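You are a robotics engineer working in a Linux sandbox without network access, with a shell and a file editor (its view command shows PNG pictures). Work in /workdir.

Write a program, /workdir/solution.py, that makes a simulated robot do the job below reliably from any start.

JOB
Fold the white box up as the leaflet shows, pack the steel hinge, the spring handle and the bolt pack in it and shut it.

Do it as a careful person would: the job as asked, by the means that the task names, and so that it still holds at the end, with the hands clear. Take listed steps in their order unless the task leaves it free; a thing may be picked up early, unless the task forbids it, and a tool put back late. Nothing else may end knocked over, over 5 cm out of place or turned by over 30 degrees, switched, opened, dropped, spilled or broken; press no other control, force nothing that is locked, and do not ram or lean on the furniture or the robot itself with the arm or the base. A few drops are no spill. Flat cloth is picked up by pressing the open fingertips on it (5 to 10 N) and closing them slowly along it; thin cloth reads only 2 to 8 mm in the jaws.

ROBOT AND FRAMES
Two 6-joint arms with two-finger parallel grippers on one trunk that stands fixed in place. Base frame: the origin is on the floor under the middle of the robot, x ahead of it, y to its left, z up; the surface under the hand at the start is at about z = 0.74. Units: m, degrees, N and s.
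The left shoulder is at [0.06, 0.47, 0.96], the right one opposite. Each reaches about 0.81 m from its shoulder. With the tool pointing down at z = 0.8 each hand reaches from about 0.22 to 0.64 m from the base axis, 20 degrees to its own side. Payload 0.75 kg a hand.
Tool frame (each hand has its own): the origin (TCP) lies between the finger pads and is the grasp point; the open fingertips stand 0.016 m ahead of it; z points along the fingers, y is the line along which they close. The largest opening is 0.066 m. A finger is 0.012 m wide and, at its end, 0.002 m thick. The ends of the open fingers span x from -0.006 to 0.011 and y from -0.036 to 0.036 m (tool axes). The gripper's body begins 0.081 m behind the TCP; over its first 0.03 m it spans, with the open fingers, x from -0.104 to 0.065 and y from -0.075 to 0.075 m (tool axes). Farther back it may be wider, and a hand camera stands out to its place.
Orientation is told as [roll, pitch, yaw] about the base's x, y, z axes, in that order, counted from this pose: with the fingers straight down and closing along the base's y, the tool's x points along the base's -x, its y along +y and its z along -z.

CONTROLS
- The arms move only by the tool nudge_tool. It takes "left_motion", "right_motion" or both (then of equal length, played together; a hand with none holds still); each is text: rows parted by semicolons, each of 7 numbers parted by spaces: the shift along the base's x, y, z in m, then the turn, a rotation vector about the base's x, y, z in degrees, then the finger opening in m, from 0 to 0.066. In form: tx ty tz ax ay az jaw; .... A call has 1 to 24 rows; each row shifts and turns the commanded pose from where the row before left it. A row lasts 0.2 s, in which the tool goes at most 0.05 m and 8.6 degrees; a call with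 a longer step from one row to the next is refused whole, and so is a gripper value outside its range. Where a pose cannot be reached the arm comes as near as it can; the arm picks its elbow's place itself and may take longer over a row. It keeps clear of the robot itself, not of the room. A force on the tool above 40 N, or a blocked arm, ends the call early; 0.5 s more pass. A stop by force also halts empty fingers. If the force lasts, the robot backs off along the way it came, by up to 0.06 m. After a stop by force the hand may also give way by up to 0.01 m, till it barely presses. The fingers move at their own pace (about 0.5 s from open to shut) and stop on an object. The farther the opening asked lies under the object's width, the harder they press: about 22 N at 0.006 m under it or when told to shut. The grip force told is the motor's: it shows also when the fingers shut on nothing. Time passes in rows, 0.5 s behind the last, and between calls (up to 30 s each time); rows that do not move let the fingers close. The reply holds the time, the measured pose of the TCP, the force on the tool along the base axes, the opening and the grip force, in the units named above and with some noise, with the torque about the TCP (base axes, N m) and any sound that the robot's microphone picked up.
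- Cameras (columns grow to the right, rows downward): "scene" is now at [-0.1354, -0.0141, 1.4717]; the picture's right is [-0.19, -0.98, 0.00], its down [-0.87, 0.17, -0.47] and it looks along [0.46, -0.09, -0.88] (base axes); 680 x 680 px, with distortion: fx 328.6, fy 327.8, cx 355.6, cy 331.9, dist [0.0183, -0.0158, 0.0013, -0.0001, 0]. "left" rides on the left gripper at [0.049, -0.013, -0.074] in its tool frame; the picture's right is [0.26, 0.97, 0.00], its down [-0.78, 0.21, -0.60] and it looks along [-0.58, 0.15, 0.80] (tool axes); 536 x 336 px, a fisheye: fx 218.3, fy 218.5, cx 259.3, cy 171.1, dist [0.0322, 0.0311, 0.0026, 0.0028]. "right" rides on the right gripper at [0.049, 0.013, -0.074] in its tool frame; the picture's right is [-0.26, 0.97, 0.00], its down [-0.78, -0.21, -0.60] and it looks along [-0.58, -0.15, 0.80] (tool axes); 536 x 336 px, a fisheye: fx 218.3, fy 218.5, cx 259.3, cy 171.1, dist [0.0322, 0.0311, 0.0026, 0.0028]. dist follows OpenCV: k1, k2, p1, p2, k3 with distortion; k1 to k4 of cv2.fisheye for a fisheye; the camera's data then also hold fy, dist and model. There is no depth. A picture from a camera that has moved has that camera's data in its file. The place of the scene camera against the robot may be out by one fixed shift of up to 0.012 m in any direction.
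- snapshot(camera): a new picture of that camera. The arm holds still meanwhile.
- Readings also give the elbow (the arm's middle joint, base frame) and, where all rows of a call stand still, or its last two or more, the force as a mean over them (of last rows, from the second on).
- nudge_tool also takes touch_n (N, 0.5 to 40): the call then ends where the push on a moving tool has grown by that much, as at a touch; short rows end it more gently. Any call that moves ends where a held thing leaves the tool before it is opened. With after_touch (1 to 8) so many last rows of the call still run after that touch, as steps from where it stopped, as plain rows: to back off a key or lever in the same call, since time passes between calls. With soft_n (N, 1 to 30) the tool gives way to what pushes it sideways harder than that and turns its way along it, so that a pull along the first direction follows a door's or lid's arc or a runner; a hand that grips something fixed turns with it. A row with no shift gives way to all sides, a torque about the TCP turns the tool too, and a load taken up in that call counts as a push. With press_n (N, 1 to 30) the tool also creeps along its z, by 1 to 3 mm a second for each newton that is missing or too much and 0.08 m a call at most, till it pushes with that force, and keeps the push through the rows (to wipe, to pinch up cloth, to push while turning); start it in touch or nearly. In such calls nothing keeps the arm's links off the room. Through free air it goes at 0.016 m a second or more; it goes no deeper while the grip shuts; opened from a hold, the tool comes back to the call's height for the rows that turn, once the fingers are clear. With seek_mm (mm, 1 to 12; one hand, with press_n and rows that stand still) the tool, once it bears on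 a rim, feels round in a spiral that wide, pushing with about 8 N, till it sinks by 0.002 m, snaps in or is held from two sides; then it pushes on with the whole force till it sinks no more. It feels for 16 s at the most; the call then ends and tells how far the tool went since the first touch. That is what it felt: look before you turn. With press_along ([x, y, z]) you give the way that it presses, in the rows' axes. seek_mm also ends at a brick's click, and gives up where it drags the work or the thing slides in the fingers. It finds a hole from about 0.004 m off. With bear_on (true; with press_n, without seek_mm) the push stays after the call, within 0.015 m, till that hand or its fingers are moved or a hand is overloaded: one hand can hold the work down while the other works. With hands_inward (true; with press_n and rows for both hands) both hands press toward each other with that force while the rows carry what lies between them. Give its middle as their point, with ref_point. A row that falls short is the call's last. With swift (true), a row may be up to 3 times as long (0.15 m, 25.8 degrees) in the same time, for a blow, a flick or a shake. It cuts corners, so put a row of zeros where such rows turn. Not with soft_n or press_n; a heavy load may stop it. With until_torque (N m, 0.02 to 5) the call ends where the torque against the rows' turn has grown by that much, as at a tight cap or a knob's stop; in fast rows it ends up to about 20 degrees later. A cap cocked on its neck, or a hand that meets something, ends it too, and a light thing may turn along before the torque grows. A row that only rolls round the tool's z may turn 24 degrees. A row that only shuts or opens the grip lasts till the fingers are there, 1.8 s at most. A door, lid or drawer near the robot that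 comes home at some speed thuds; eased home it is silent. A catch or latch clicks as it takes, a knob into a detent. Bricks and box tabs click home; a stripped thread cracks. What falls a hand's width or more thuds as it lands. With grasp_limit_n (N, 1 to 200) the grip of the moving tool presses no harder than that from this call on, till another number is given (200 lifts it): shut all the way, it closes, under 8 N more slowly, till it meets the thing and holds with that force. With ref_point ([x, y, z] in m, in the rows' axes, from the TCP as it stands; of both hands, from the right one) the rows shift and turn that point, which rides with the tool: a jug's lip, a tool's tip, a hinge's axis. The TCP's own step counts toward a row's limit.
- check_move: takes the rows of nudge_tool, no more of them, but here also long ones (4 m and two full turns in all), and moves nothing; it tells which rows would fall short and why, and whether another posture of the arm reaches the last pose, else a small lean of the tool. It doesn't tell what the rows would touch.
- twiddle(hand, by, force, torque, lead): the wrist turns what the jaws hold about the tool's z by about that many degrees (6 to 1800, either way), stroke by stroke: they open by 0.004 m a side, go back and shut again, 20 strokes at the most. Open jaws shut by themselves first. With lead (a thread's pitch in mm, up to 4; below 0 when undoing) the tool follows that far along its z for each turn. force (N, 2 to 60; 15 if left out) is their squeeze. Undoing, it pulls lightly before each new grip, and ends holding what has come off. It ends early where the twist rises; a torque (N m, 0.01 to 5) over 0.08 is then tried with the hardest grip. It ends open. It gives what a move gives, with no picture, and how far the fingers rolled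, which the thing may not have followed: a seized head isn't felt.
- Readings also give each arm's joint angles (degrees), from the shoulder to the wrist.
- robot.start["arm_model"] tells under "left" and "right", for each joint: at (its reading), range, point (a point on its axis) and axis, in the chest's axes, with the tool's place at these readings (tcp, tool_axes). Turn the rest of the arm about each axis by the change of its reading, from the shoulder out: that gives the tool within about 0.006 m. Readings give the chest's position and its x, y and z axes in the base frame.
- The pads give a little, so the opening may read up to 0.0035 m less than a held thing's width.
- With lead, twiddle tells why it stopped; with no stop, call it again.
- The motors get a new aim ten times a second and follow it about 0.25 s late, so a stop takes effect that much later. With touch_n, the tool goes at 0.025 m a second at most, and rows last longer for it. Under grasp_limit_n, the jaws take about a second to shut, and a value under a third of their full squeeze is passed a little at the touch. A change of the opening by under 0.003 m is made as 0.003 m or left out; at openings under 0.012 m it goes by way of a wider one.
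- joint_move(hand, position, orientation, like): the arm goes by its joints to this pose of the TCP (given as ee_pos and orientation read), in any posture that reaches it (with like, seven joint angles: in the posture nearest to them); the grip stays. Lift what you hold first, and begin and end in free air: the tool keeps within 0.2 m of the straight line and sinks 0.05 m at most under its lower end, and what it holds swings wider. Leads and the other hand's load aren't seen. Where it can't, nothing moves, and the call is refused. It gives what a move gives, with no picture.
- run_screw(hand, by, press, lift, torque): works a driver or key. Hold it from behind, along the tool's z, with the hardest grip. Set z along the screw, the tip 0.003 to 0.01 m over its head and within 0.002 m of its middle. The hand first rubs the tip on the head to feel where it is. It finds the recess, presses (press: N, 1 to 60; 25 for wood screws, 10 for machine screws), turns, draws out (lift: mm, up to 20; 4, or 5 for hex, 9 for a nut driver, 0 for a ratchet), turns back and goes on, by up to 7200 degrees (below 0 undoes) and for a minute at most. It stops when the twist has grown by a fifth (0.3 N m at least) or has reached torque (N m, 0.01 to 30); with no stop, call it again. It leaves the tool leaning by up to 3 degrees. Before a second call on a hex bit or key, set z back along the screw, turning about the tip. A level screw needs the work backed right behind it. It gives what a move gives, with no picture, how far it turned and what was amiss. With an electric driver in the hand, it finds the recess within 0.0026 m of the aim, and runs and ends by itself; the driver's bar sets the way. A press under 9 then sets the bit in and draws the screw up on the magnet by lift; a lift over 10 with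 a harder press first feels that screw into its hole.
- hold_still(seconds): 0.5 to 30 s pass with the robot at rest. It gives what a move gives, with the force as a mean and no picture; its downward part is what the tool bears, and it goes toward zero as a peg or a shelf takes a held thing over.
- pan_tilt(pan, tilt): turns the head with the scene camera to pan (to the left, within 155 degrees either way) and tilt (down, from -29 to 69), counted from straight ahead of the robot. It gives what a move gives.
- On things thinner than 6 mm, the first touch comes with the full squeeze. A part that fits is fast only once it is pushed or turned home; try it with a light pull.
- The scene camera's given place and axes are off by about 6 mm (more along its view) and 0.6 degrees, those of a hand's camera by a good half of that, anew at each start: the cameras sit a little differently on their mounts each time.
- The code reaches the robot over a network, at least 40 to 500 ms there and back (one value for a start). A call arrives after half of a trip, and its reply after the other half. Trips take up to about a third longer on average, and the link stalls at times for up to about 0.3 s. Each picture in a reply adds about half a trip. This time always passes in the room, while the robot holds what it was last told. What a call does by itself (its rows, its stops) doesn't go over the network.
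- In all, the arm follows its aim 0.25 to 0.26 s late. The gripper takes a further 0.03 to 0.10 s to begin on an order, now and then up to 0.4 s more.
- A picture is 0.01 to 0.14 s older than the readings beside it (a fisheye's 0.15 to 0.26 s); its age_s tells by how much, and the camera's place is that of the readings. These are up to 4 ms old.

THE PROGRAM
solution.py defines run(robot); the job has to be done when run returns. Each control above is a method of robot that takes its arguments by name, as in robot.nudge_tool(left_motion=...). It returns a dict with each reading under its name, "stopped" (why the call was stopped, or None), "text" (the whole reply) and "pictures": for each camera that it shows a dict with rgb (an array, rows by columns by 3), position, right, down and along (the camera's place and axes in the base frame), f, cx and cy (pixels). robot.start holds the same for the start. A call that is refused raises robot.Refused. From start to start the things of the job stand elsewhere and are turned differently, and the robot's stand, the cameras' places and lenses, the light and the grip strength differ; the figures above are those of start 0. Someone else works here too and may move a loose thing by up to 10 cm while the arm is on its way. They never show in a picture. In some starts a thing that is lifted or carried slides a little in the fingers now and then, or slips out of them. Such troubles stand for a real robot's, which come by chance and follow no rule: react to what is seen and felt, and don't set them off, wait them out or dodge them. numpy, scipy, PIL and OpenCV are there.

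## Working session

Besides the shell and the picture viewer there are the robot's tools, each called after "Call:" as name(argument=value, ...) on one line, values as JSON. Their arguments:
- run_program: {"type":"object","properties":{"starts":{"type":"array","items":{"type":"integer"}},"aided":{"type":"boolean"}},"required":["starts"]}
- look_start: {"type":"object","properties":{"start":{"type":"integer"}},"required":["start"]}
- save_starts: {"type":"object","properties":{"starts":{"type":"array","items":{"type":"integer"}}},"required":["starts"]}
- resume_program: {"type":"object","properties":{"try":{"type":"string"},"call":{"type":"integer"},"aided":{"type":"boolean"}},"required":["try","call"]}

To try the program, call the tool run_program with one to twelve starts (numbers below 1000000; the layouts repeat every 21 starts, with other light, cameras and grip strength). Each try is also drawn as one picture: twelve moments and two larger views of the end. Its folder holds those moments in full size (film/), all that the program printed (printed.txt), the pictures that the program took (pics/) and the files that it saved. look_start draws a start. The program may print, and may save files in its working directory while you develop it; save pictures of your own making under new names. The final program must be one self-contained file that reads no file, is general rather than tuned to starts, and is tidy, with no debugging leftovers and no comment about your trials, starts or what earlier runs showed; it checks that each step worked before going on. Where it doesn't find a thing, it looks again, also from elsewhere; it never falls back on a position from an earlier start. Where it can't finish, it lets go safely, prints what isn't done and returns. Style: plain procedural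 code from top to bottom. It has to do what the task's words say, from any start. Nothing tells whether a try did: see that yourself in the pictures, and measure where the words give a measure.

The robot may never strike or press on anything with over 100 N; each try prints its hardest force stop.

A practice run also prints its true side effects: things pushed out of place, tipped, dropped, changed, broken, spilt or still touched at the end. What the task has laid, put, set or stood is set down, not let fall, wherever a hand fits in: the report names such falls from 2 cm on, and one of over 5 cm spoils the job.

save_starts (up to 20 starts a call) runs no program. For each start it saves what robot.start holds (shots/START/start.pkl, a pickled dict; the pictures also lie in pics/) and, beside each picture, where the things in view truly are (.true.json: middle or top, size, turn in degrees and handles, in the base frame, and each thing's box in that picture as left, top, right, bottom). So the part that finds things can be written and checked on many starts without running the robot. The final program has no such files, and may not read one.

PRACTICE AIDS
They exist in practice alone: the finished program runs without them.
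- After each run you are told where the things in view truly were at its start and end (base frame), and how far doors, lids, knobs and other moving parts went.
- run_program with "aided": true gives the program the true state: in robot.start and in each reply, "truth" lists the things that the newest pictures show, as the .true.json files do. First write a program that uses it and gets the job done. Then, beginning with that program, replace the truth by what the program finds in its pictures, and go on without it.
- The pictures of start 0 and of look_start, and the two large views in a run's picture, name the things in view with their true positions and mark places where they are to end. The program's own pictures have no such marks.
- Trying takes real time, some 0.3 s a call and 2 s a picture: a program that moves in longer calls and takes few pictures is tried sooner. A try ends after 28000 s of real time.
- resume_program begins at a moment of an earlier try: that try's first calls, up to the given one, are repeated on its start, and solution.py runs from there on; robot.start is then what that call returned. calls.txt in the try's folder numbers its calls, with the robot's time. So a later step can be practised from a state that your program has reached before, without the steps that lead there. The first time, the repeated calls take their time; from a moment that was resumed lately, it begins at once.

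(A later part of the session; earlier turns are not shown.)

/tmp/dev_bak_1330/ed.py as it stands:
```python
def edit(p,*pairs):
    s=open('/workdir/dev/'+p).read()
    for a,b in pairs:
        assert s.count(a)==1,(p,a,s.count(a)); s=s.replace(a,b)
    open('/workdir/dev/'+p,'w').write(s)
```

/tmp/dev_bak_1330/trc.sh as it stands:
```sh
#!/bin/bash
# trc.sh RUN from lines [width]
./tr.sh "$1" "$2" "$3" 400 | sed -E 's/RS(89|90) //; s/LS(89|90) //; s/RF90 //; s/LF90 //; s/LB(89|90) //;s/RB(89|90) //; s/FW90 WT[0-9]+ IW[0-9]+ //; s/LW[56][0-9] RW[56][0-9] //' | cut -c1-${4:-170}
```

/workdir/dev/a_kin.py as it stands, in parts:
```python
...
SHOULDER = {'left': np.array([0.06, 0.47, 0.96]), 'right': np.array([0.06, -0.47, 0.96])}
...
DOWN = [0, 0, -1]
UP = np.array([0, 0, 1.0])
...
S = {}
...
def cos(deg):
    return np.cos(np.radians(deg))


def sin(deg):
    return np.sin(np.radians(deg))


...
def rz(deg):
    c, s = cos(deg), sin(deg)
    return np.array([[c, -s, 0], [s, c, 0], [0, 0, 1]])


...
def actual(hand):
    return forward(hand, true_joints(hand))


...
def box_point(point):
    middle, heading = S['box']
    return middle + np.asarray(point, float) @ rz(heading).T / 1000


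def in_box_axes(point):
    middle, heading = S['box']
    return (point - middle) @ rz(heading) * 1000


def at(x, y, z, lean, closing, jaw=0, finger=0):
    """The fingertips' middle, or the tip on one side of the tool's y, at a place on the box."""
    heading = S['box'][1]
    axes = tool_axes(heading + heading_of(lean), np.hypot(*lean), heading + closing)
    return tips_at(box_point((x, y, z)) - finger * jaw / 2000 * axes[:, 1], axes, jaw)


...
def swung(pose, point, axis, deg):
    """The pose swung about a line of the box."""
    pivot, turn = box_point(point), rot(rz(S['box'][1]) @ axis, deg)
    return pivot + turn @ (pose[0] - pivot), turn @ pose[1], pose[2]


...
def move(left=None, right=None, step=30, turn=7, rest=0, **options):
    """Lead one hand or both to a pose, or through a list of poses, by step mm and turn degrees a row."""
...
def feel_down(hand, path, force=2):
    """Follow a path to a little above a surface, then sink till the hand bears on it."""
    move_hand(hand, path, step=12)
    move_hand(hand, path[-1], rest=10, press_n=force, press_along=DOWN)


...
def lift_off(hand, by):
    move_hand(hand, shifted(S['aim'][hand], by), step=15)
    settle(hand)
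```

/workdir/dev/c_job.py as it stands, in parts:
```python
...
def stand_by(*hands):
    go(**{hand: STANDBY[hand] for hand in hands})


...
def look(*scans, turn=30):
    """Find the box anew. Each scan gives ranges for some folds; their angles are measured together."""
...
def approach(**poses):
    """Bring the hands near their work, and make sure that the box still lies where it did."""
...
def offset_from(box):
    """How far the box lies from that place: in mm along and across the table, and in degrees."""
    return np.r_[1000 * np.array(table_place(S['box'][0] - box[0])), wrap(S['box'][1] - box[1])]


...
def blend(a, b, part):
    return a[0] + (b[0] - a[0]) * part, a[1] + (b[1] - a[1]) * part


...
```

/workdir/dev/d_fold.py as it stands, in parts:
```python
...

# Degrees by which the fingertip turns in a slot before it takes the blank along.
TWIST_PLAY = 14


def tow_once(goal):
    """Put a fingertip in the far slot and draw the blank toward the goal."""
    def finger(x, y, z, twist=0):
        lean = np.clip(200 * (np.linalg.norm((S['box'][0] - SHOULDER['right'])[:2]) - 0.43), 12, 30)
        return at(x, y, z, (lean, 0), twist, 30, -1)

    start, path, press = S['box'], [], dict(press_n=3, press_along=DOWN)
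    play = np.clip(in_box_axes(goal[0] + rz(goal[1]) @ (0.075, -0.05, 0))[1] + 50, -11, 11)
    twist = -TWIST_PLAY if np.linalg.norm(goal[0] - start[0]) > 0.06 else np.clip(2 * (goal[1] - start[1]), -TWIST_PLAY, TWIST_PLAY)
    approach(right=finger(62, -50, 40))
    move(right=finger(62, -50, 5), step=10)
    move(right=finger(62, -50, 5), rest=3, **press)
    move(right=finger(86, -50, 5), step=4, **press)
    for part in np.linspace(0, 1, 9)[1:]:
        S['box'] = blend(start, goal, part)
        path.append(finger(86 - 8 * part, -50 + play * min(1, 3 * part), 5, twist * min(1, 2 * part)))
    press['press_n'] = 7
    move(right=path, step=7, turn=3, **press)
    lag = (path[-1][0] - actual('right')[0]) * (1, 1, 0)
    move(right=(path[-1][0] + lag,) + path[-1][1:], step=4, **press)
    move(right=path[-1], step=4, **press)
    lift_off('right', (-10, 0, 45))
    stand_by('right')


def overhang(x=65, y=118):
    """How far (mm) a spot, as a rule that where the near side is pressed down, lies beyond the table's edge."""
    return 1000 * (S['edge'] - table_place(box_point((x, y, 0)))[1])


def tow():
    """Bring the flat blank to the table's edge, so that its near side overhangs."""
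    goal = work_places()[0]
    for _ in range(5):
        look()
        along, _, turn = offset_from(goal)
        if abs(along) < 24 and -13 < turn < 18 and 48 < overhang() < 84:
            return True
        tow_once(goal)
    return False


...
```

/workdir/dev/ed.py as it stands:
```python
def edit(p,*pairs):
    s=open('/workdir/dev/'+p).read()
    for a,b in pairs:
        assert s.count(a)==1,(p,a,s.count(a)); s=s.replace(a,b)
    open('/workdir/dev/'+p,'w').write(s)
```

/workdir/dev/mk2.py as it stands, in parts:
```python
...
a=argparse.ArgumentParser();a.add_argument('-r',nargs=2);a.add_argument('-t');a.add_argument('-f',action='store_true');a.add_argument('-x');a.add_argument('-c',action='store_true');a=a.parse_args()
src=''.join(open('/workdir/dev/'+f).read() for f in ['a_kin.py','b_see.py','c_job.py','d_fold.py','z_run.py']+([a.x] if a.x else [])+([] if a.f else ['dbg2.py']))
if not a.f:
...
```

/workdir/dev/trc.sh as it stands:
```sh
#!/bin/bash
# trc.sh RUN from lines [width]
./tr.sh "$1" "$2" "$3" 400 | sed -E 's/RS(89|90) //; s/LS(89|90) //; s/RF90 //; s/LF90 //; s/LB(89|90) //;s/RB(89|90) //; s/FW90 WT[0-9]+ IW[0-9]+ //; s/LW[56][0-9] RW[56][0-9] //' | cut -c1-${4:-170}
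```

```bash
cd /workdir/dev; python3 - <<'EOF'
from ed import edit
s=open('d_fold.py').read()
a=s.index("# Degrees by which the fingertip turns"); b=s.index("def overhang(")
s=s[:a]+'''# Degrees by which the fingertip turns in a slot before it takes the blank along.
TWIST_PLAY = 11


def slide(path, force, **pace):
    """Lead the right hand along a path while it bears on the table."""
    move(right=path, press_n=force, press_along=DOWN, **pace)


def tow_once(goal):
    """Put a fingertip in the far slot and draw the blank toward the goal."""
    def finger(x, y, z, twist=0):
        lean = np.clip(200 * (np.linalg.norm((S['box'][0] - SHOULDER['right'])[:2]) - 0.43), 12, 30)
        return at(x, y, z, (lean, 0), twist, 30, -1)

    start, path = S['box'], []
    play = np.clip(in_box_axes(goal[0] + rz(goal[1]) @ (0.075, -0.05, 0))[1] + 50, -11, 11)
    twist = TWIST_PLAY * (1 if offset_from(goal)[2] < 0 and not far_from(goal) else -1)
    approach(right=finger(62, -50, 40))
    move(right=finger(62, -50, 5), step=10)
    slide(finger(62, -50, 5), 3, rest=3)
    slide(finger(86, -50, 5), 3, step=4)
    for part in np.linspace(0, 1, 9)[1:]:
        S['box'] = blend(start, goal, part)
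        path.append(finger(86 - 8 * part, -50 + play * min(1, 3 * part), 5, twist * min(1, 2 * part)))
    slide(path, 7, step=7, turn=3)
    lag = (path[-1][0] - actual('right')[0]) * (1, 1, 0)
    slide((path[-1][0] + lag,) + path[-1][1:], 5, step=4)
    slide(path[-1], 3, step=4)
    lift_off('right', (-10, 0, 50))
    stand_by('right')


def swing_blank(turn):
    """Push the far wing's edge toward the near side, so that the blank swings back by so many degrees."""
    def finger(y, z, angle=0):
        return swung(at(-210, y, z, (0, 17), 90, 30, -1), (70, 0, 0), -UP, angle)

    approach(right=finger(-143, 45))
    feel_down('right', [finger(-143, 6)])
    slide([finger(-122, 6, angle) for angle in np.linspace(0, turn, 4)], 2, step=7)
    S['box'] = box_point(70 * np.array([1 - cos(turn), sin(turn), 0])), S['box'][1] - turn
    lift_off('right', (0, -15, 50))
    stand_by('right')


def far_from(goal):
    return np.linalg.norm(S['box'][0] - goal[0]) > 0.08


'''+s[b:]
open('d_fold.py','w').write(s)
edit('d_fold.py',
('''    for _ in range(5):
        look()
        along, _, turn = offset_from(goal)
        if abs(along) < 24 and -13 < turn < 18 and 48 < overhang() < 84:
            return True
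        tow_once(goal)
''','''    for _ in range(6):
        look()
        along, _, turn = offset_from(goal)
        if turn > 9 and not far_from(goal):
            swing_blank(turn + 3)
        elif abs(along) > 24 or abs(turn) > 13 or not 48 < overhang() < 84:
            tow_once(goal)
        else:
            return True
'''))
EOF
./mk2.py -t first_survey,clear_the_way,tow
```

```text
(no output)
```

Call:
run_program(starts=[253,187,411], aided=true)

```text
start 253: the program ran to its end; ended at 223 s after 111 calls; force stops 0; side effects: none; picture: runs/080_start253/film.png
truly, at the start (base frame, m): white box middle [0.393, -0.219, 0.741], turned 132.0 degrees; steel hinge middle [0.417, 0.062, 0.749], turned -133.0 degrees; white box inside top [0.392, -0.22, 0.743], turned 132.0 degrees; spring handle middle [0.554, -0.001, 0.752], turned -154.0 degrees; bolt pack middle [0.638, -0.125, 0.75], turned -98.0 degrees; leaflet middle [0.561, -0.478, 0.873], turned -138.0 degrees; white box left back ear middle [0.388, -0.375, 0.741], turned to 0.0 degrees (shut 90.0, open 0.0); white box left side middle [0.469, -0.304, 0.741], turned to -0.0 degrees (shut 90.0, open 0.0); white box right front ear middle [0.398, -0.063, 0.741], turned to -0.0 degrees (shut 90.0, open 0.0); white box back wall middle [0.313, -0.291, 0.741], turned to -0.0 degrees (shut 90.0, open 0.0); white box left lid wing middle [0.302, -0.438, 0.741], turned to 0.0 degrees (shut 90.0, open 0.0); white box left front ear middle [0.549, -0.232, 0.741], turned to -0.0 degrees (shut 90.0, open 0.0); white box right side middle [0.318, -0.135, 0.741], turned to -0.0 degrees (shut 90.0, open 0.0); white box lid middle [0.236, -0.36, 0.741], turned to 0.0 degrees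 (shut 90.0, open 0.0); white box front wall middle [0.474, -0.147, 0.741], turned to -0.0 degrees (shut 90.0, open 0.0); white box inner wall middle [0.518, -0.108, 0.741], turned to -0.0 degrees (shut 90.0, open 0.0)
truly, at the end (base frame, m): white box middle [0.364, 0.001, 0.742], turned 139.0 degrees; steel hinge middle [0.658, 0.076, 0.749], turned -33.0 degrees; white box inside top [0.363, -0.001, 0.743], turned 139.0 degrees; spring handle middle [0.631, 0.172, 0.752], turned 155.0 degrees; bolt pack middle [0.638, -0.125, 0.75], turned -98.0 degrees; white box right front ear middle [0.349, 0.156, 0.742], turned to 0.1 degrees (shut 90.0, open 0.0); white box left lid wing middle [0.3, -0.229, 0.742], turned to -0.0 degrees (shut 90.0, open 0.0); leaflet middle [0.561, -0.478, 0.873], turned -138.0 degrees; white box lid flap middle [0.16, -0.233, 0.742], turned to 0.0 degrees (shut 90.0, open 0.0); white box right side middle [0.278, 0.075, 0.742], turned to 0.1 degrees (shut 90.0, open 0.0); white box inner wall middle [0.474, 0.127, 0.742], turned to -0.0 degrees (shut 90.0, open 0.0); white box wall top middle [0.454, 0.105, 0.742], turned to -0.0 degrees (shut 90.0, open 0.0); white box lid middle [0.225, -0.159, 0.742], turned to 0.0 degrees (shut 90.0, open 0.0); white box front wall middle [0.435, 0.082, 0.742], turned to 0.0 degrees (shut 90.0, open 0.0); white box left back ear middle [0.378, -0.155, 0.742], turned to 0.0 degrees (shut 90.0, open 0.0); white box back wall middle [0.293, -0.081, 0.742], turned to -0.0 degrees (shut 90.0, open 0.0)
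truly, parts that move: white box left back ear turns from 90 (shut) to 0 (open) degrees: 0 at the start, 0 to 0 on the way, 0 at the end; white box left side turns from 90 (shut) to 0 (open) degrees: -0 at the start, -0 to 0.1 on the way, 0.1 at the end; white box right front ear turns from 90 (shut) to 0 (open) degrees: -0 at the start, -0 to 0.1 on the way, 0.1 at the end; white box back wall turns from 90 (shut) to 0 (open) degrees: -0 at the start, -0 to -0 on the way, -0 at the end; white box left lid wing turns from 90 (shut) to 0 (open) degrees: 0 at the start, 0 to 0.1 on the way, -0 at the end; white box left front ear turns from 90 (shut) to 0 (open) degrees: -0 at the start, -0 to -0 on the way, 0 at the end; white box right side turns from 90 (shut) to 0 (open) degrees: -0 at the start, -0 to 0.1 on the way, 0.1 at the end; white box lid turns from 90 (shut) to 0 (open) degrees: 0 at the start, 0 to 0 on the way, 0 at the end
   !! 64 ['stopped in row 5 (left hand): the held thing left the tool; the commanded pose is now the measured one']
end 111 s258 n257 a49

start 187: the program ran to its end; ended at 205 s after 124 calls; force stops 0; side effects: none; picture: runs/080_start187/film.png
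truly, at the start (base frame, m): white box middle [0.409, -0.227, 0.741], turned 124.0 degrees; steel hinge middle [0.4, 0.058, 0.749], turned -146.0 degrees; white box inside top [0.407, -0.228, 0.743], turned 124.0 degrees; spring handle middle [0.502, -0.016, 0.752], turned -120.0 degrees; bolt pack middle [0.586, -0.038, 0.75], turned -92.0 degrees; white box back wall middle [0.318, -0.287, 0.741], turned to -0.0 degrees (shut 90.0, open 0.0); white box left back ear middle [0.381, -0.381, 0.741], turned to 0.0 degrees (shut 90.0, open 0.0); white box lid middle [0.232, -0.344, 0.741], turned to 0.0 degrees (shut 90.0, open 0.0); white box right back ear middle [0.256, -0.193, 0.741], turned to 0.0 degrees (shut 90.0, open 0.0); white box left side middle [0.471, -0.322, 0.741], turned to -0.0 degrees (shut 90.0, open 0.0); white box right side middle [0.346, -0.133, 0.741], turned to -0.0 degrees (shut 90.0, open 0.0); white box left lid wing middle [0.286, -0.431, 0.741], turned to 0.0 degrees (shut 90.0, open 0.0); white box right lid wing middle [0.173, -0.261, 0.741], turned to 0.0 degrees (shut 90.0, open 0.0); leaflet middle [0.483, -0.544, 0.873], turned -144.0 degrees; white box front wall middle [0.499, -0.168, 0.741], turned to -0.0 degrees (shut 90.0, open 0.0); white box right front ear middle [0.436, -0.074, 0.741], turned to -0.0 degrees (shut 90.0, open 0.0)
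truly, at the end (base frame, m): white box middle [0.364, 0.022, 0.741], turned 144.0 degrees; steel hinge middle [0.679, -0.133, 0.749], turned -150.0 degrees; white box inside top [0.363, 0.02, 0.743], turned 144.0 degrees; spring handle middle [0.646, 0.165, 0.752], turned -30.0 degrees; bolt pack middle [0.652, -0.063, 0.75], turned -139.0 degrees; white box right front ear middle [0.337, 0.175, 0.742], turned to 0.0 degrees (shut 90.0, open 0.0); leaflet middle [0.483, -0.544, 0.873], turned -144.0 degrees; white box left lid wing middle [0.319, -0.212, 0.742], turned to 0.2 degrees (shut 90.0, open 0.0); white box lid flap middle [0.181, -0.228, 0.742], turned to 0.0 degrees (shut 90.0, open 0.0); white box right side middle [0.273, 0.089, 0.742], turned to 0.2 degrees (shut 90.0, open 0.0); white box inner wall middle [0.464, 0.157, 0.742], turned to 0.0 degrees (shut 90.0, open 0.0); white box wall top middle [0.446, 0.133, 0.742], turned to 0.0 degrees (shut 90.0, open 0.0); white box front wall middle [0.428, 0.109, 0.742], turned to 0.0 degrees (shut 90.0, open 0.0); white box lid middle [0.239, -0.148, 0.741], turned to -0.0 degrees (shut 90.0, open 0.0); white box left back ear middle [0.391, -0.132, 0.742], turned to 0.2 degrees (shut 90.0, open 0.0); white box right back ear middle [0.209, 0.002, 0.742], turned to 0.0 degrees (shut 90.0, open 0.0)
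truly, parts that move: white box back wall turns from 90 (shut) to 0 (open) degrees: -0 at the start, -0 to -0 on the way, 0 at the end; white box left back ear turns from 90 (shut) to 0 (open) degrees: 0 at the start, 0 to 0.2 on the way, 0.2 at the end; white box lid turns from 90 (shut) to 0 (open) degrees: 0 at the start, 0 to 0 on the way, -0 at the end; white box right back ear turns from 90 (shut) to 0 (open) degrees: 0 at the start, 0 to 0 on the way, 0 at the end; white box left side turns from 90 (shut) to 0 (open) degrees: -0 at the start, -0 to 0.2 on the way, 0.2 at the end; white box right side turns from 90 (shut) to 0 (open) degrees: -0 at the start, -0 to 0.2 on the way, 0.2 at the end; white box left lid wing turns from 90 (shut) to 0 (open) degrees: 0 at the start, 0 to 0.2 on the way, 0.2 at the end; white box right lid wing turns from 90 (shut) to 0 (open) degrees: 0 at the start, 0 to 0.1 on the way, 0.1 at the end
end 124 s273 n242 a54

start 411: the program ran to its end; ended at 200 s after 115 calls; force stops 0; side effects: none; picture: runs/080_start411/film.png
truly, at the start (base frame, m): white box middle [0.296, -0.248, 0.741], turned 126.0 degrees; steel hinge middle [0.484, 0.035, 0.749], turned -138.0 degrees; white box inside top [0.295, -0.249, 0.743], turned 126.0 degrees; spring handle middle [0.564, 0.015, 0.752], turned -126.0 degrees; bolt pack middle [0.594, -0.097, 0.75], turned -150.0 degrees; white box left front ear middle [0.449, -0.276, 0.741], turned to -0.0 degrees (shut 90.0, open 0.0); white box right front ear middle [0.316, -0.093, 0.741], turned to -0.0 degrees (shut 90.0, open 0.0); white box left side middle [0.363, -0.339, 0.741], turned to -0.0 degrees (shut 90.0, open 0.0); leaflet middle [0.553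, -0.49, 0.873], turned -137.0 degrees; white box front wall middle [0.384, -0.184, 0.741], turned to -0.0 degrees (shut 90.0, open 0.0); white box wall top middle [0.408, -0.167, 0.741], turned to -0.0 degrees (shut 90.0, open 0.0); white box inner wall middle [0.432, -0.149, 0.741], turned to -0.0 degrees (shut 90.0, open 0.0); white box right side middle [0.229, -0.156, 0.741], turned to -0.0 degrees (shut 90.0, open 0.0); white box left back ear middle [0.275, -0.403, 0.741], turned to 0.0 degrees (shut 90.0, open 0.0); white box back wall middle [0.208, -0.312, 0.741], turned to -0.0 degrees (shut 90.0, open 0.0); white box left lid wing middle [0.183, -0.457, 0.741], turned to 0.0 degrees (shut 90.0, open 0.0)
truly, at the end (base frame, m): white box middle [0.376, 0.004, 0.742], turned 149.0 degrees; steel hinge middle [0.575, -0.194, 0.749], turned -151.0 degrees; white box inside top [0.375, 0.003, 0.743], turned 149.0 degrees; spring handle middle [0.563, -0.262, 0.752], turned -156.0 degrees; bolt pack middle [0.629, -0.102, 0.75], turned -146.0 degrees; white box right front ear middle [0.334, 0.155, 0.742], turned to 0.1 degrees (shut 90.0, open 0.0); white box lid flap middle [0.216, -0.261, 0.742], turned to 0.0 degrees (shut 90.0, open 0.0); white box left lid wing middle [0.353, -0.233, 0.742], turned to 0.0 degrees (shut 90.0, open 0.0); leaflet middle [0.553, -0.49, 0.873], turned -137.0 degrees; white box lid middle [0.267, -0.177, 0.741], turned to 0.0 degrees (shut 90.0, open 0.0); white box inner wall middle [0.462, 0.148, 0.742], turned to 0.0 degrees (shut 90.0, open 0.0); white box wall top middle [0.447, 0.122, 0.742], turned to 0.1 degrees (shut 90.0, open 0.0); white box right side middle [0.279, 0.063, 0.742], turned to 0.0 degrees (shut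 90.0, open 0.0); white box front wall middle [0.431, 0.097, 0.742], turned to 0.0 degrees (shut 90.0, open 0.0); white box left back ear middle [0.417, -0.146, 0.742], turned to 0.0 degrees (shut 90.0, open 0.0); white box right lid wing middle [0.177, -0.127, 0.742], turned to 0.1 degrees (shut 90.0, open 0.0)
truly, parts that move: white box left front ear turns from 90 (shut) to 0 (open) degrees: -0 at the start, -0 to 0.1 on the way, 0.1 at the end; white box right front ear turns from 90 (shut) to 0 (open) degrees: -0 at the start, -0 to 0.1 on the way, 0.1 at the end; white box left side turns from 90 (shut) to 0 (open) degrees: -0 at the start, -0 to 0.1 on the way, 0.1 at the end; white box front wall turns from 90 (shut) to 0 (open) degrees: -0 at the start, -0 to -0 on the way, 0 at the end; white box wall top turns from 90 (shut) to 0 (open) degrees: -0 at the start, -0 to 0.1 on the way, 0.1 at the end; white box inner wall turns from 90 (shut) to 0 (open) degrees: -0 at the start, -0 to -0 on the way, 0 at the end; white box right side turns from 90 (shut) to 0 (open) degrees: -0 at the start, -0 to -0 on the way, 0 at the end; white box left back ear turns from 90 (shut) to 0 (open) degrees: 0 at the start, 0 to 0 on the way, 0 at the end
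end 115 s269 n263 a59
```

```bash
cd /workdir/dev; ./trc.sh 080_start253 '^ 5[5-9] ' 22 150; ./mk2.py
```

```text
=== 080_start253
 57 s123 n433 a42 | l 193,193,21 e 1,-2,0 F 1,-2,1 j42 L-47
 58 s123 n433 a42 | l 191,195,12 e -1,-0,-8 F -1,6,5 j42 L-48
 59 s123 n433 a42 | l 191,195,12 e -1,-0,-9 F -0,5,5 j17 L-48
 60 s123 n433 a42 | l 192,198,25 e -0,3,-15 F 2,-7,-7 j17 L-47
 62 s123 n433 a42 | l 192,197,32 e 0,1,-5 F -0,-0,-6 j17 L-47
 63 s123 n433 a42 | l 192,195,43 e 0,-0,-4 F 2,-8,-7 j17 L-47
## !! 64 ['stopped in row 5 (left hand): the held thing left the tool; the commanded pose is now the measured one']
 65 s123 n433 a42 | l 395,34,45 e -1,0,-2 F -2,6,3 j0 L10
 65 s123 n433 a42 | l 395,34,45 e -1,0,-2 F -2,6,3 j0 L10
 66 s123 n433 a42 | l 395,33,46 e -0,-0,-2 F -2,8,2 j26 L11
 67 s123 n433 a42 | l 388,64,149 e -0,2,-5 F 3,-10,-3 j26 L11
 69 s123 n433 a42 | l 283,453,228 e 1,-2,8 F 2,-4,-0 j66 L3
## 69 carry steel hinge left (180, (48, 48)) to 520,410 was off -219,-4
 71 s123 n433 a42 | l 288,204,97 e 1,0,1 F -4,8,2 j66 L-46
 74 s123 n433 a42 | l 218,187,21 e 2,-2,0 F 1,-2,3 j42 L-46
 75 s123 n433 a42 | l 216,188,12 e 0,-1,-9 F -1,3,5 j42 L-47
 76 s123 n433 a42 | l 216,188,12 e -0,-1,-8 F -1,8,6 j17 L-47
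 77 s123 n433 a42 | l 217,191,26 e 1,2,-15 F 4,-11,-6 j17 L-46
 79 s123 n433 a42 | l 217,191,31 e 1,2,-6 F 2,-8,-6 j17 L-46
 80 s123 n433 a42 | l 217,190,42 e 0,1,-6 F 3,-9,-8 j17 L-47
 81 s123 n433 a42 | l 397,35,43 e 1,1,-5 F -2,8,0 j17 L11
 82 s123 n433 a42 | l 396,35,15 e 0,1,-5 F -2,10,2 j17 L11
```

Call:
run_program(starts=[509,531,553,576,602,624,646,668,691,713,727,753], aided=true)

```text
start 509: the program ran to its end; ended at 981 s after 453 calls; force stops 0; side effects: none; picture: runs/081_start509/film.png
truly, at the start (base frame, m): white box middle [0.398, -0.147, 0.742], turned 136.0 degrees; steel hinge middle [0.549, 0.127, 0.749], turned -122.0 degrees; white box inside top [0.397, -0.148, 0.743], turned 136.0 degrees; spring handle middle [0.584, 0.012, 0.752], turned -151.0 degrees; bolt pack middle [0.63, -0.174, 0.75], turned -111.0 degrees; white box left back ear middle [0.404, -0.303, 0.741], turned to 0.0 degrees (shut 90.0, open 0.0); white box back wall middle [0.322, -0.225, 0.741], turned to 0.0 degrees (shut 90.0, open 0.0); white box left side middle [0.479, -0.226, 0.742], turned to 0.0 degrees (shut 90.0, open 0.0); white box right front ear middle [0.392, 0.009, 0.742], turned to -0.0 degrees (shut 90.0, open 0.0); white box left lid wing middle [0.322, -0.372, 0.741], turned to 0.0 degrees (shut 90.0, open 0.0); white box lid middle [0.251, -0.298, 0.741], turned to 0.0 degrees (shut 90.0, open 0.0); leaflet middle [0.504, -0.495, 0.873], turned -136.0 degrees; white box right side middle [0.317, -0.068, 0.742], turned to -0.0 degrees (shut 90.0, open 0.0); white box right back ear middle [0.242, -0.145, 0.741], turned to 0.0 degrees (shut 90.0, open 0.0); white box left front ear middle [0.554, -0.149, 0.742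], turned to -0.0 degrees (shut 90.0, open 0.0); white box right lid wing middle [0.175, -0.229, 0.741], turned to 0.0 degrees (shut 90.0, open 0.0)
truly, at the end (base frame, m): white box middle [0.402, 0.03, 0.741], turned 165.0 degrees; steel hinge middle [0.444, 0.047, 0.752], turned -105.0 degrees; spring handle middle [0.39, -0.006, 0.755], turned -14.0 degrees; leaflet middle [0.504, -0.495, 0.873], turned -136.0 degrees; white box wall top middle [0.422, 0.106, 0.795], turned to 84.2 degrees (shut 90.0, open 0.0); white box front wall middle [0.423, 0.109, 0.768], turned to 89.5 degrees (shut 90.0, open 0.0); white box inner wall middle [0.421, 0.102, 0.769], turned to 95.0 degrees (shut 90.0, open 0.0); white box right lid wing middle [0.322, 0.049, 0.774], turned to 87.9 degrees (shut 90.0, open 0.0); white box right side middle [0.318, 0.051, 0.768], turned to 89.2 degrees (shut 90.0, open 0.0); white box lid middle [0.401, 0.025, 0.795], turned to 89.5 degrees (shut 90.0, open 0.0); white box left side middle [0.486, 0.008, 0.768], turned to 89.2 degrees (shut 90.0, open 0.0); white box back wall middle [0.382, -0.049, 0.768], turned to 90.5 degrees (shut 90.0, open 0.0)
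truly, parts that move: white box left back ear turns from 90 (shut) to 0 (open) degrees: 0 at the start, -7.5 to 149.5 on the way, 90 at the end; white box back wall turns from 90 (shut) to 0 (open) degrees: 0 at the start, -0.7 to 90.5 on the way, 90.5 at the end; white box left side turns from 90 (shut) to 0 (open) degrees: 0 at the start, 0 to 138.3 on the way, 89.2 at the end; white box right front ear turns from 90 (shut) to 0 (open) degrees: -0 at the start, -8.9 to 138.4 on the way, 89.6 at the end; white box left lid wing turns from 90 (shut) to 0 (open) degrees: 0 at the start, -0.1 to 111.7 on the way, 87.9 at the end; white box lid turns from 90 (shut) to 0 (open) degrees: 0 at the start, -0.6 to 89.5 on the way, 89.5 at the end; white box right side turns from 90 (shut) to 0 (open) degrees: -0 at the start, -4.2 to 139 on the way, 89.2 at the end; white box right back ear turns from 90 (shut) to 0 (open) degrees: 0 at the start, -8.9 to 152.3 on the way, 90.1 at the end
   !! 151 ["right hand out of reach, approached as far as the arm can: row 1 (row 1: the arm can't take that pose from this posture; short by 0.0 m and 3.0 degrees)"]
Trouble while trying to raise_far_side: a pose was out of reach
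end 453 s305 n263 a75 RS89 LS89 RF90 LF90 RB90 LB90 FW90 WT84 IW95 BW90 LID90 LW88 RW88 FL95 click, click

start 531: the program ran to its end; ended at 1097 s after 474 calls; force stops 0; side effects: none; picture: runs/081_start531/film.png
truly, at the start (base frame, m): white box middle [0.354, -0.123, 0.741], turned 127.0 degrees; steel hinge middle [0.456, 0.101, 0.749], turned -140.0 degrees; white box inside top [0.352, -0.124, 0.743], turned 127.0 degrees; spring handle middle [0.555, 0.053, 0.752], turned -167.0 degrees; bolt pack middle [0.596, -0.177, 0.75], turned -115.0 degrees; white box right front ear middle [0.373, 0.032, 0.741], turned to -0.0 degrees (shut 90.0, open 0.0); white box left back ear middle [0.335, -0.278, 0.741], turned to 0.0 degrees (shut 90.0, open 0.0); white box right side middle [0.286, -0.032, 0.741], turned to -0.0 degrees (shut 90.0, open 0.0); white box left side middle [0.421, -0.214, 0.741], turned to -0.0 degrees (shut 90.0, open 0.0); white box back wall middle [0.267, -0.187, 0.741], turned to -0.0 degrees (shut 90.0, open 0.0); white box left lid wing middle [0.243, -0.333, 0.741], turned to 0.0 degrees (shut 90.0, open 0.0); white box wall top middle [0.465, -0.04, 0.741], turned to -0.0 degrees (shut 90.0, open 0.0); white box front wall middle [0.441, -0.058, 0.741], turned to -0.0 degrees (shut 90.0, open 0.0); white box inner wall middle [0.488, -0.023, 0.741], turned to -0.0 degrees (shut 90.0, open 0.0); white box lid middle [0.184, -0.249, 0.741], turned to 0.0 degrees (shut 90.0, open 0.0); white box left front ear middle [0.507, -0.149, 0.741], turned to -0.0 degrees (shut 90.0, open 0.0)
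truly, at the end (base frame, m): white box middle [0.402, 0.053, 0.741], turned 172.0 degrees; steel hinge middle [0.44, 0.071, 0.752], turned 83.0 degrees; white box inside top [0.402, 0.051, 0.743], turned 172.0 degrees; spring handle middle [0.389, 0.022, 0.755], turned -180.0 degrees; bolt pack middle [0.376, 0.072, 0.753], turned -98.0 degrees; white box wall top middle [0.413, 0.13, 0.795], turned to 83.9 degrees (shut 90.0, open 0.0); white box front wall middle [0.413, 0.134, 0.768], turned to 89.5 degrees (shut 90.0, open 0.0); white box inner wall middle [0.412, 0.127, 0.769], turned to 95.2 degrees (shut 90.0, open 0.0); white box lid flap middle [0.381, -0.106, 0.929], turned to 71.0 degrees (shut 90.0, open 0.0); leaflet middle [0.56, -0.476, 0.873], turned -134.0 degrees; white box right side middle [0.317, 0.064, 0.768], turned to 91.4 degrees (shut 90.0, open 0.0); white box lid middle [0.382, -0.097, 0.844], turned to 35.9 degrees (shut 90.0, open 0.0); white box right lid wing middle [0.302, -0.068, 0.854], turned to 86.2 degrees (shut 90.0, open 0.0); white box left lid wing middle [0.474, -0.093, 0.853], turned to 65.2 degrees (shut 90.0, open 0.0); white box left side middle [0.488, 0.041, 0.768], turned to 88.8 degrees (shut 90.0, open 0.0); white box right back ear middle [0.336, -0.018, 0.767], turned to 89.7 degrees (shut 90.0, open 0.0)
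truly, parts that move: white box right front ear turns from 90 (shut) to 0 (open) degrees: -0 at the start, -8.7 to 138 on the way, 89.6 at the end; white box left back ear turns from 90 (shut) to 0 (open) degrees: 0 at the start, -5.9 to 170.8 on the way, 102.2 at the end; white box right side turns from 90 (shut) to 0 (open) degrees: -0 at the start, -3.1 to 138.9 on the way, 91.4 at the end; white box left side turns from 90 (shut) to 0 (open) degrees: -0 at the start, -0 to 137.5 on the way, 88.8 at the end; white box back wall turns from 90 (shut) to 0 (open) degrees: -0 at the start, -1.4 to 80.1 on the way, 64.6 at the end; white box left lid wing turns from 90 (shut) to 0 (open) degrees: 0 at the start, -0.3 to 111.4 on the way, 65.2 at the end; white box wall top turns from 90 (shut) to 0 (open) degrees: -0 at the start, -0 to 101.7 on the way, 83.9 at the end; white box front wall turns from 90 (shut) to 0 (open) degrees: -0 at the start, -0 to 90.6 on the way, 89.5 at the end
It did not yet work to tuck_wings.
It did not yet work to tuck_wings.
It did not yet work to tuck_wings.
FAILED tuck_wings
end 474 s322 n247 a82 RS91 LS89 RF90 LF90 RB90 LB102 FW90 WT84 IW95 BW65 LID36 LW65 RW86 FL71 click, click

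start 553: the program ran to its end; ended at 1047 s after 471 calls; force stops 0; side effects: none; picture: runs/081_start553/film.png
truly, at the start (base frame, m): white box middle [0.355, -0.2, 0.741], turned 151.0 degrees; steel hinge middle [0.473, 0.044, 0.749], turned -139.0 degrees; white box inside top [0.354, -0.202, 0.743], turned 151.0 degrees; spring handle middle [0.558, 0.019, 0.752], turned -135.0 degrees; bolt pack middle [0.608, -0.07, 0.75], turned -155.0 degrees; white box left side middle [0.454, -0.256, 0.741], turned to -0.0 degrees (shut 90.0, open 0.0); white box front wall middle [0.408, -0.106, 0.741], turned to -0.0 degrees (shut 90.0, open 0.0); white box back wall middle [0.303, -0.295, 0.741], turned to -0.0 degrees (shut 90.0, open 0.0); white box left front ear middle [0.506, -0.162, 0.741], turned to -0.0 degrees (shut 90.0, open 0.0); white box left back ear middle [0.402, -0.349, 0.741], turned to 0.0 degrees (shut 90.0, open 0.0); white box wall top middle [0.422, -0.08, 0.741], turned to -0.0 degrees (shut 90.0, open 0.0); white box right side middle [0.256, -0.145, 0.741], turned to -0.0 degrees (shut 90.0, open 0.0); white box inner wall middle [0.437, -0.054, 0.741], turned to -0.0 degrees (shut 90.0, open 0.0); white box right front ear middle [0.309, -0.052, 0.741], turned to -0.0 degrees (shut 90.0, open 0.0); white box right back ear middle [0.204, -0.239, 0.741], turned to 0.0 degrees (shut 90.0, open 0.0); white box lid middle [0.252, -0.385, 0.741], turned to 0.0 degrees (shut 90.0, open 0.0)
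truly, at the end (base frame, m): white box middle [0.396, 0.027, 0.741], turned 165.0 degrees; white box inside top [0.396, 0.025, 0.743], turned 165.0 degrees; bolt pack middle [0.373, 0.056, 0.753], turned -105.0 degrees; white box right front ear middle [0.36, 0.118, 0.768], turned to 89.6 degrees (shut 90.0, open 0.0); white box wall top middle [0.416, 0.103, 0.795], turned to 84.1 degrees (shut 90.0, open 0.0); leaflet middle [0.556, -0.468, 0.873], turned -142.0 degrees; white box front wall middle [0.417, 0.106, 0.768], turned to 89.5 degrees (shut 90.0, open 0.0); white box inner wall middle [0.415, 0.099, 0.769], turned to 95.1 degrees (shut 90.0, open 0.0); white box right lid wing middle [0.316, 0.047, 0.773], turned to 88.0 degrees (shut 90.0, open 0.0); white box right side middle [0.312, 0.049, 0.768], turned to 89.3 degrees (shut 90.0, open 0.0); white box left front ear middle [0.472, 0.088, 0.768], turned to 89.6 degrees (shut 90.0, open 0.0); white box lid middle [0.395, 0.023, 0.794], turned to 90.0 degrees (shut 90.0, open 0.0); white box right back ear middle [0.321, -0.034, 0.768], turned to 90.0 degrees (shut 90.0, open 0.0); white box left side middle [0.48, 0.005, 0.768], turned to 89.3 degrees (shut 90.0, open 0.0); white box back wall middle [0.376, -0.052, 0.768], turned to 90.5 degrees (shut 90.0, open 0.0); white box left back ear middle [0.432, -0.063, 0.768], turned to 90.6 degrees (shut 90.0, open 0.0)
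truly, parts that move: white box left side turns from 90 (shut) to 0 (open) degrees: -0 at the start, -0 to 138 on the way, 89.3 at the end; white box front wall turns from 90 (shut) to 0 (open) degrees: -0 at the start, -0 to 90.7 on the way, 89.5 at the end; white box back wall turns from 90 (shut) to 0 (open) degrees: -0 at the start, -1 to 90.5 on the way, 90.5 at the end; white box left front ear turns from 90 (shut) to 0 (open) degrees: -0 at the start, -7 to 145.4 on the way, 89.6 at the end; white box left back ear turns from 90 (shut) to 0 (open) degrees: 0 at the start, -7 to 148.7 on the way, 90.6 at the end; white box wall top turns from 90 (shut) to 0 (open) degrees: -0 at the start, -0 to 101.7 on the way, 84.1 at the end; white box right side turns from 90 (shut) to 0 (open) degrees: -0 at the start, -5.2 to 139.9 on the way, 89.3 at the end; white box inner wall turns from 90 (shut) to 0 (open) degrees: -0 at the start, -0 to 108 on the way, 95.1 at the end
   !! 46 ['stopped in row 8 (right hand): the held thing left the tool; the commanded pose is now the measured one']
   !! 63 ['stopped in row 5 (right hand): the held thing left the tool; the commanded pose is now the measured one']
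   !! 381 ['stopped in row 1 (right hand): the held thing left the tool; the commanded pose is now the measured one']
end 471 s299 n261 a75 RS89 LS89 RF90 LF90 RB90 LB91 FW90 WT84 IW95 BW90 LID90 LW86 RW88 FL94 click, click

start 576: the program ran to its end; ended at 1017 s after 437 calls; force stops 0; side effects: none; picture: runs/081_start576/film.png
truly, at the start (base frame, m): white box middle [0.313, -0.263, 0.741], turned 102.0 degrees; steel hinge middle [0.38, 0.017, 0.749], turned -171.0 degrees; white box inside top [0.311, -0.264, 0.743], turned 102.0 degrees; spring handle middle [0.527, 0.024, 0.752], turned -106.0 degrees; bolt pack middle [0.591, -0.184, 0.75], turned -148.0 degrees; leaflet middle [0.511, -0.546, 0.873], turned -132.0 degrees; white box right side middle [0.289, -0.153, 0.741], turned to -0.0 degrees (shut 90.0, open 0.0); white box right front ear middle [0.395, -0.131, 0.741], turned to -0.0 degrees (shut 90.0, open 0.0); white box left side middle [0.336, -0.374, 0.741], turned to -0.0 degrees (shut 90.0, open 0.0); white box left front ear middle [0.441, -0.352, 0.741], turned to -0.0 degrees (shut 90.0, open 0.0); white box right back ear middle [0.184, -0.175, 0.741], turned to 0.0 degrees (shut 90.0, open 0.0); white box left back ear middle [0.23, -0.396, 0.741], turned to 0.0 degrees (shut 90.0, open 0.0); white box front wall middle [0.419, -0.241, 0.741], turned to -0.0 degrees (shut 90.0, open 0.0); white box wall top middle [0.448, -0.235, 0.741], turned to -0.0 degrees (shut 90.0, open 0.0); white box inner wall middle [0.477, -0.229, 0.741], turned to -0.0 degrees (shut 90.0, open 0.0); white box back wall middle [0.207, -0.286, 0.741], turned to -0.0 degrees (shut 90.0, open 0.0)
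truly, at the end (base frame, m): white box middle [0.403, 0.032, 0.741], turned 167.0 degrees; steel hinge middle [0.442, 0.05, 0.752], turned 77.0 degrees; spring handle middle [0.401, -0.001, 0.755], turned 168.0 degrees; bolt pack middle [0.379, 0.06, 0.753], turned -102.0 degrees; white box right front ear middle [0.365, 0.121, 0.768], turned to 89.6 degrees (shut 90.0, open 0.0); white box wall top middle [0.421, 0.108, 0.795], turned to 83.6 degrees (shut 90.0, open 0.0); leaflet middle [0.511, -0.546, 0.873], turned -132.0 degrees; white box front wall middle [0.422, 0.111, 0.768], turned to 89.5 degrees (shut 90.0, open 0.0); white box inner wall middle [0.42, 0.105, 0.769], turned to 95.6 degrees (shut 90.0, open 0.0); white box right lid wing middle [0.322, 0.05, 0.774], turned to 87.9 degrees (shut 90.0, open 0.0); white box right side middle [0.319, 0.052, 0.768], turned to 89.2 degrees (shut 90.0, open 0.0); white box lid middle [0.402, 0.027, 0.795], turned to 89.5 degrees (shut 90.0, open 0.0); white box left side middle [0.488, 0.012, 0.768], turned to 89.2 degrees (shut 90.0, open 0.0); white box back wall middle [0.385, -0.047, 0.768], turned to 90.5 degrees (shut 90.0, open 0.0)
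truly, parts that move: white box right side turns from 90 (shut) to 0 (open) degrees: -0 at the start, -6.6 to 140.3 on the way, 89.2 at the end; white box right front ear turns from 90 (shut) to 0 (open) degrees: -0 at the start, -11.7 to 138.8 on the way, 89.6 at the end; white box left side turns from 90 (shut) to 0 (open) degrees: -0 at the start, -0 to 138.6 on the way, 89.2 at the end; white box left front ear turns from 90 (shut) to 0 (open) degrees: -0 at the start, -8.2 to 144.8 on the way, 89.6 at the end; white box right back ear turns from 90 (shut) to 0 (open) degrees: 0 at the start, -11.6 to 154 on the way, 90.1 at the end; white box left back ear turns from 90 (shut) to 0 (open) degrees: 0 at the start, -8.1 to 150.9 on the way, 90 at the end; white box front wall turns from 90 (shut) to 0 (open) degrees: -0 at the start, -0 to 90.6 on the way, 89.5 at the end; white box wall top turns from 90 (shut) to 0 (open) degrees: -0 at the start, -0 to 101.8 on the way, 83.6 at the end
   !! 46 ['stopped in row 8 (right hand): the held thing left the tool; the commanded pose is now the measured one']
end 437 s308 n262 a77 RS89 LS89 RF90 LF90 RB90 LB90 FW90 WT84 IW96 BW90 LID90 LW88 RW88 FL94 click, click

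start 602: the program ran to its end; ended at 917 s after 437 calls; force stops 0; side effects: none; picture: runs/081_start602/film.png
truly, at the start (base frame, m): white box middle [0.318, -0.219, 0.741], turned 118.0 degrees; steel hinge middle [0.472, 0.09, 0.749], turned -160.0 degrees; white box inside top [0.317, -0.22, 0.743], turned 118.0 degrees; spring handle middle [0.524, 0.011, 0.752], turned -154.0 degrees; bolt pack middle [0.596, -0.173, 0.75], turned -167.0 degrees; white box left side middle [0.371, -0.319, 0.741], turned to -0.0 degrees (shut 90.0, open 0.0); white box front wall middle [0.414, -0.169, 0.741], turned to -0.0 degrees (shut 90.0, open 0.0); white box left front ear middle [0.466, -0.269, 0.741], turned to -0.0 degrees (shut 90.0, open 0.0); white box wall top middle [0.44, -0.155, 0.741], turned to -0.0 degrees (shut 90.0, open 0.0); white box left back ear middle [0.276, -0.37, 0.741], turned to 0.0 degrees (shut 90.0, open 0.0); white box back wall middle [0.222, -0.27, 0.741], turned to -0.0 degrees (shut 90.0, open 0.0); white box inner wall middle [0.466, -0.141, 0.741], turned to -0.0 degrees (shut 90.0, open 0.0); white box right side middle [0.265, -0.12, 0.741], turned to -0.0 degrees (shut 90.0, open 0.0); white box right front ear middle [0.36, -0.069, 0.741], turned to -0.0 degrees (shut 90.0, open 0.0); white box right back ear middle [0.17, -0.17, 0.741], turned to 0.0 degrees (shut 90.0, open 0.0); white box lid middle [0.131, -0.319, 0.741], turned to 0.0 degrees (shut 90.0, open 0.0)
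truly, at the end (base frame, m): white box middle [0.399, 0.033, 0.741], turned 166.0 degrees; steel hinge middle [0.439, 0.05, 0.752], turned 76.0 degrees; bolt pack middle [0.375, 0.057, 0.753], turned -104.0 degrees; white box wall top middle [0.418, 0.109, 0.795], turned to 83.1 degrees (shut 90.0, open 0.0); leaflet middle [0.525, -0.53, 0.873], turned -138.0 degrees; white box front wall middle [0.419, 0.112, 0.768], turned to 89.5 degrees (shut 90.0, open 0.0); white box inner wall middle [0.417, 0.105, 0.769], turned to 96.1 degrees (shut 90.0, open 0.0); white box right lid wing middle [0.319, 0.052, 0.774], turned to 87.9 degrees (shut 90.0, open 0.0); white box right side middle [0.315, 0.054, 0.768], turned to 89.3 degrees (shut 90.0, open 0.0); white box lid middle [0.398, 0.028, 0.794], turned to 89.6 degrees (shut 90.0, open 0.0); white box left side middle [0.483, 0.011, 0.768], turned to 89.2 degrees (shut 90.0, open 0.0); white box back wall middle [0.379, -0.046, 0.768], turned to 90.4 degrees (shut 90.0, open 0.0)
truly, parts that move: white box left side turns from 90 (shut) to 0 (open) degrees: -0 at the start, -0 to 139.6 on the way, 89.2 at the end; white box front wall turns from 90 (shut) to 0 (open) degrees: -0 at the start, -0 to 90.5 on the way, 89.5 at the end; white box left front ear turns from 90 (shut) to 0 (open) degrees: -0 at the start, -10.2 to 147.5 on the way, 89.6 at the end; white box wall top turns from 90 (shut) to 0 (open) degrees: -0 at the start, -0 to 101.8 on the way, 83.1 at the end; white box left back ear turns from 90 (shut) to 0 (open) degrees: 0 at the start, -10.2 to 149.6 on the way, 90 at the end; white box back wall turns from 90 (shut) to 0 (open) degrees: -0 at the start, -1.1 to 90.5 on the way, 90.4 at the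 end; white box inner wall turns from 90 (shut) to 0 (open) degrees: -0 at the start, -0 to 111.1 on the way, 96.1 at the end; white box right side turns from 90 (shut) to 0 (open) degrees: -0 at the start, -5.8 to 136.7 on the way, 89.3 at the end
end 437 s305 n259 a76 RS89 LS89 RF90 LF90 RB90 LB90 FW90 WT83 IW96 BW90 LID90 LW87 RW88 FL95 click, click

start 624: the program ran to its end; ended at 907 s after 436 calls; force stops 0; side effects: none; picture: runs/081_start624/film.png
truly, at the start (base frame, m): white box middle [0.365, -0.189, 0.741], turned 171.0 degrees; steel hinge middle [0.476, 0.032, 0.749], turned -109.0 degrees; white box inside top [0.365, -0.191, 0.743], turned 171.0 degrees; spring handle middle [0.551, -0.003, 0.752], turned -130.0 degrees; bolt pack middle [0.621, -0.157, 0.75], turned -126.0 degrees; white box inner wall middle [0.391, -0.024, 0.741], turned to -0.0 degrees (shut 90.0, open 0.0); white box wall top middle [0.387, -0.053, 0.741], turned to -0.0 degrees (shut 90.0, open 0.0); white box left back ear middle [0.461, -0.313, 0.741], turned to 0.0 degrees (shut 90.0, open 0.0); white box front wall middle [0.382, -0.082, 0.741], turned to -0.0 degrees (shut 90.0, open 0.0); white box right front ear middle [0.27, -0.066, 0.741], turned to -0.0 degrees (shut 90.0, open 0.0); white box back wall middle [0.349, -0.296, 0.741], turned to -0.0 degrees (shut 90.0, open 0.0); white box left side middle [0.477, -0.207, 0.741], turned to -0.0 degrees (shut 90.0, open 0.0); white box left lid wing middle [0.434, -0.417, 0.741], turned to 0.0 degrees (shut 90.0, open 0.0); white box lid middle [0.333, -0.398, 0.741], turned to 0.0 degrees (shut 90.0, open 0.0); white box left front ear middle [0.494, -0.1, 0.741], turned to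 -0.0 degrees (shut 90.0, open 0.0); leaflet middle [0.511, -0.545, 0.873], turned -130.0 degrees
truly, at the end (base frame, m): white box middle [0.397, 0.024, 0.741], turned 167.0 degrees; steel hinge middle [0.436, 0.04, 0.752], turned -103.0 degrees; spring handle middle [0.384, -0.011, 0.755], turned -13.0 degrees; white box right front ear middle [0.359, 0.113, 0.768], turned to 89.6 degrees (shut 90.0, open 0.0); white box wall top middle [0.415, 0.1, 0.795], turned to 84.2 degrees (shut 90.0, open 0.0); leaflet middle [0.511, -0.545, 0.873], turned -130.0 degrees; white box front wall middle [0.416, 0.103, 0.768], turned to 89.5 degrees (shut 90.0, open 0.0); white box inner wall middle [0.414, 0.096, 0.769], turned to 95.0 degrees (shut 90.0, open 0.0); white box right lid wing middle [0.317, 0.041, 0.773], turned to 88.0 degrees (shut 90.0, open 0.0); white box right side middle [0.313, 0.043, 0.768], turned to 89.3 degrees (shut 90.0, open 0.0); white box lid middle [0.396, 0.019, 0.793], turned to 90.6 degrees (shut 90.0, open 0.0); white box left side middle [0.482, 0.004, 0.768], turned to 89.3 degrees (shut 90.0, open 0.0); white box back wall middle [0.379, -0.056, 0.768], turned to 90.2 degrees (shut 90.0, open 0.0)
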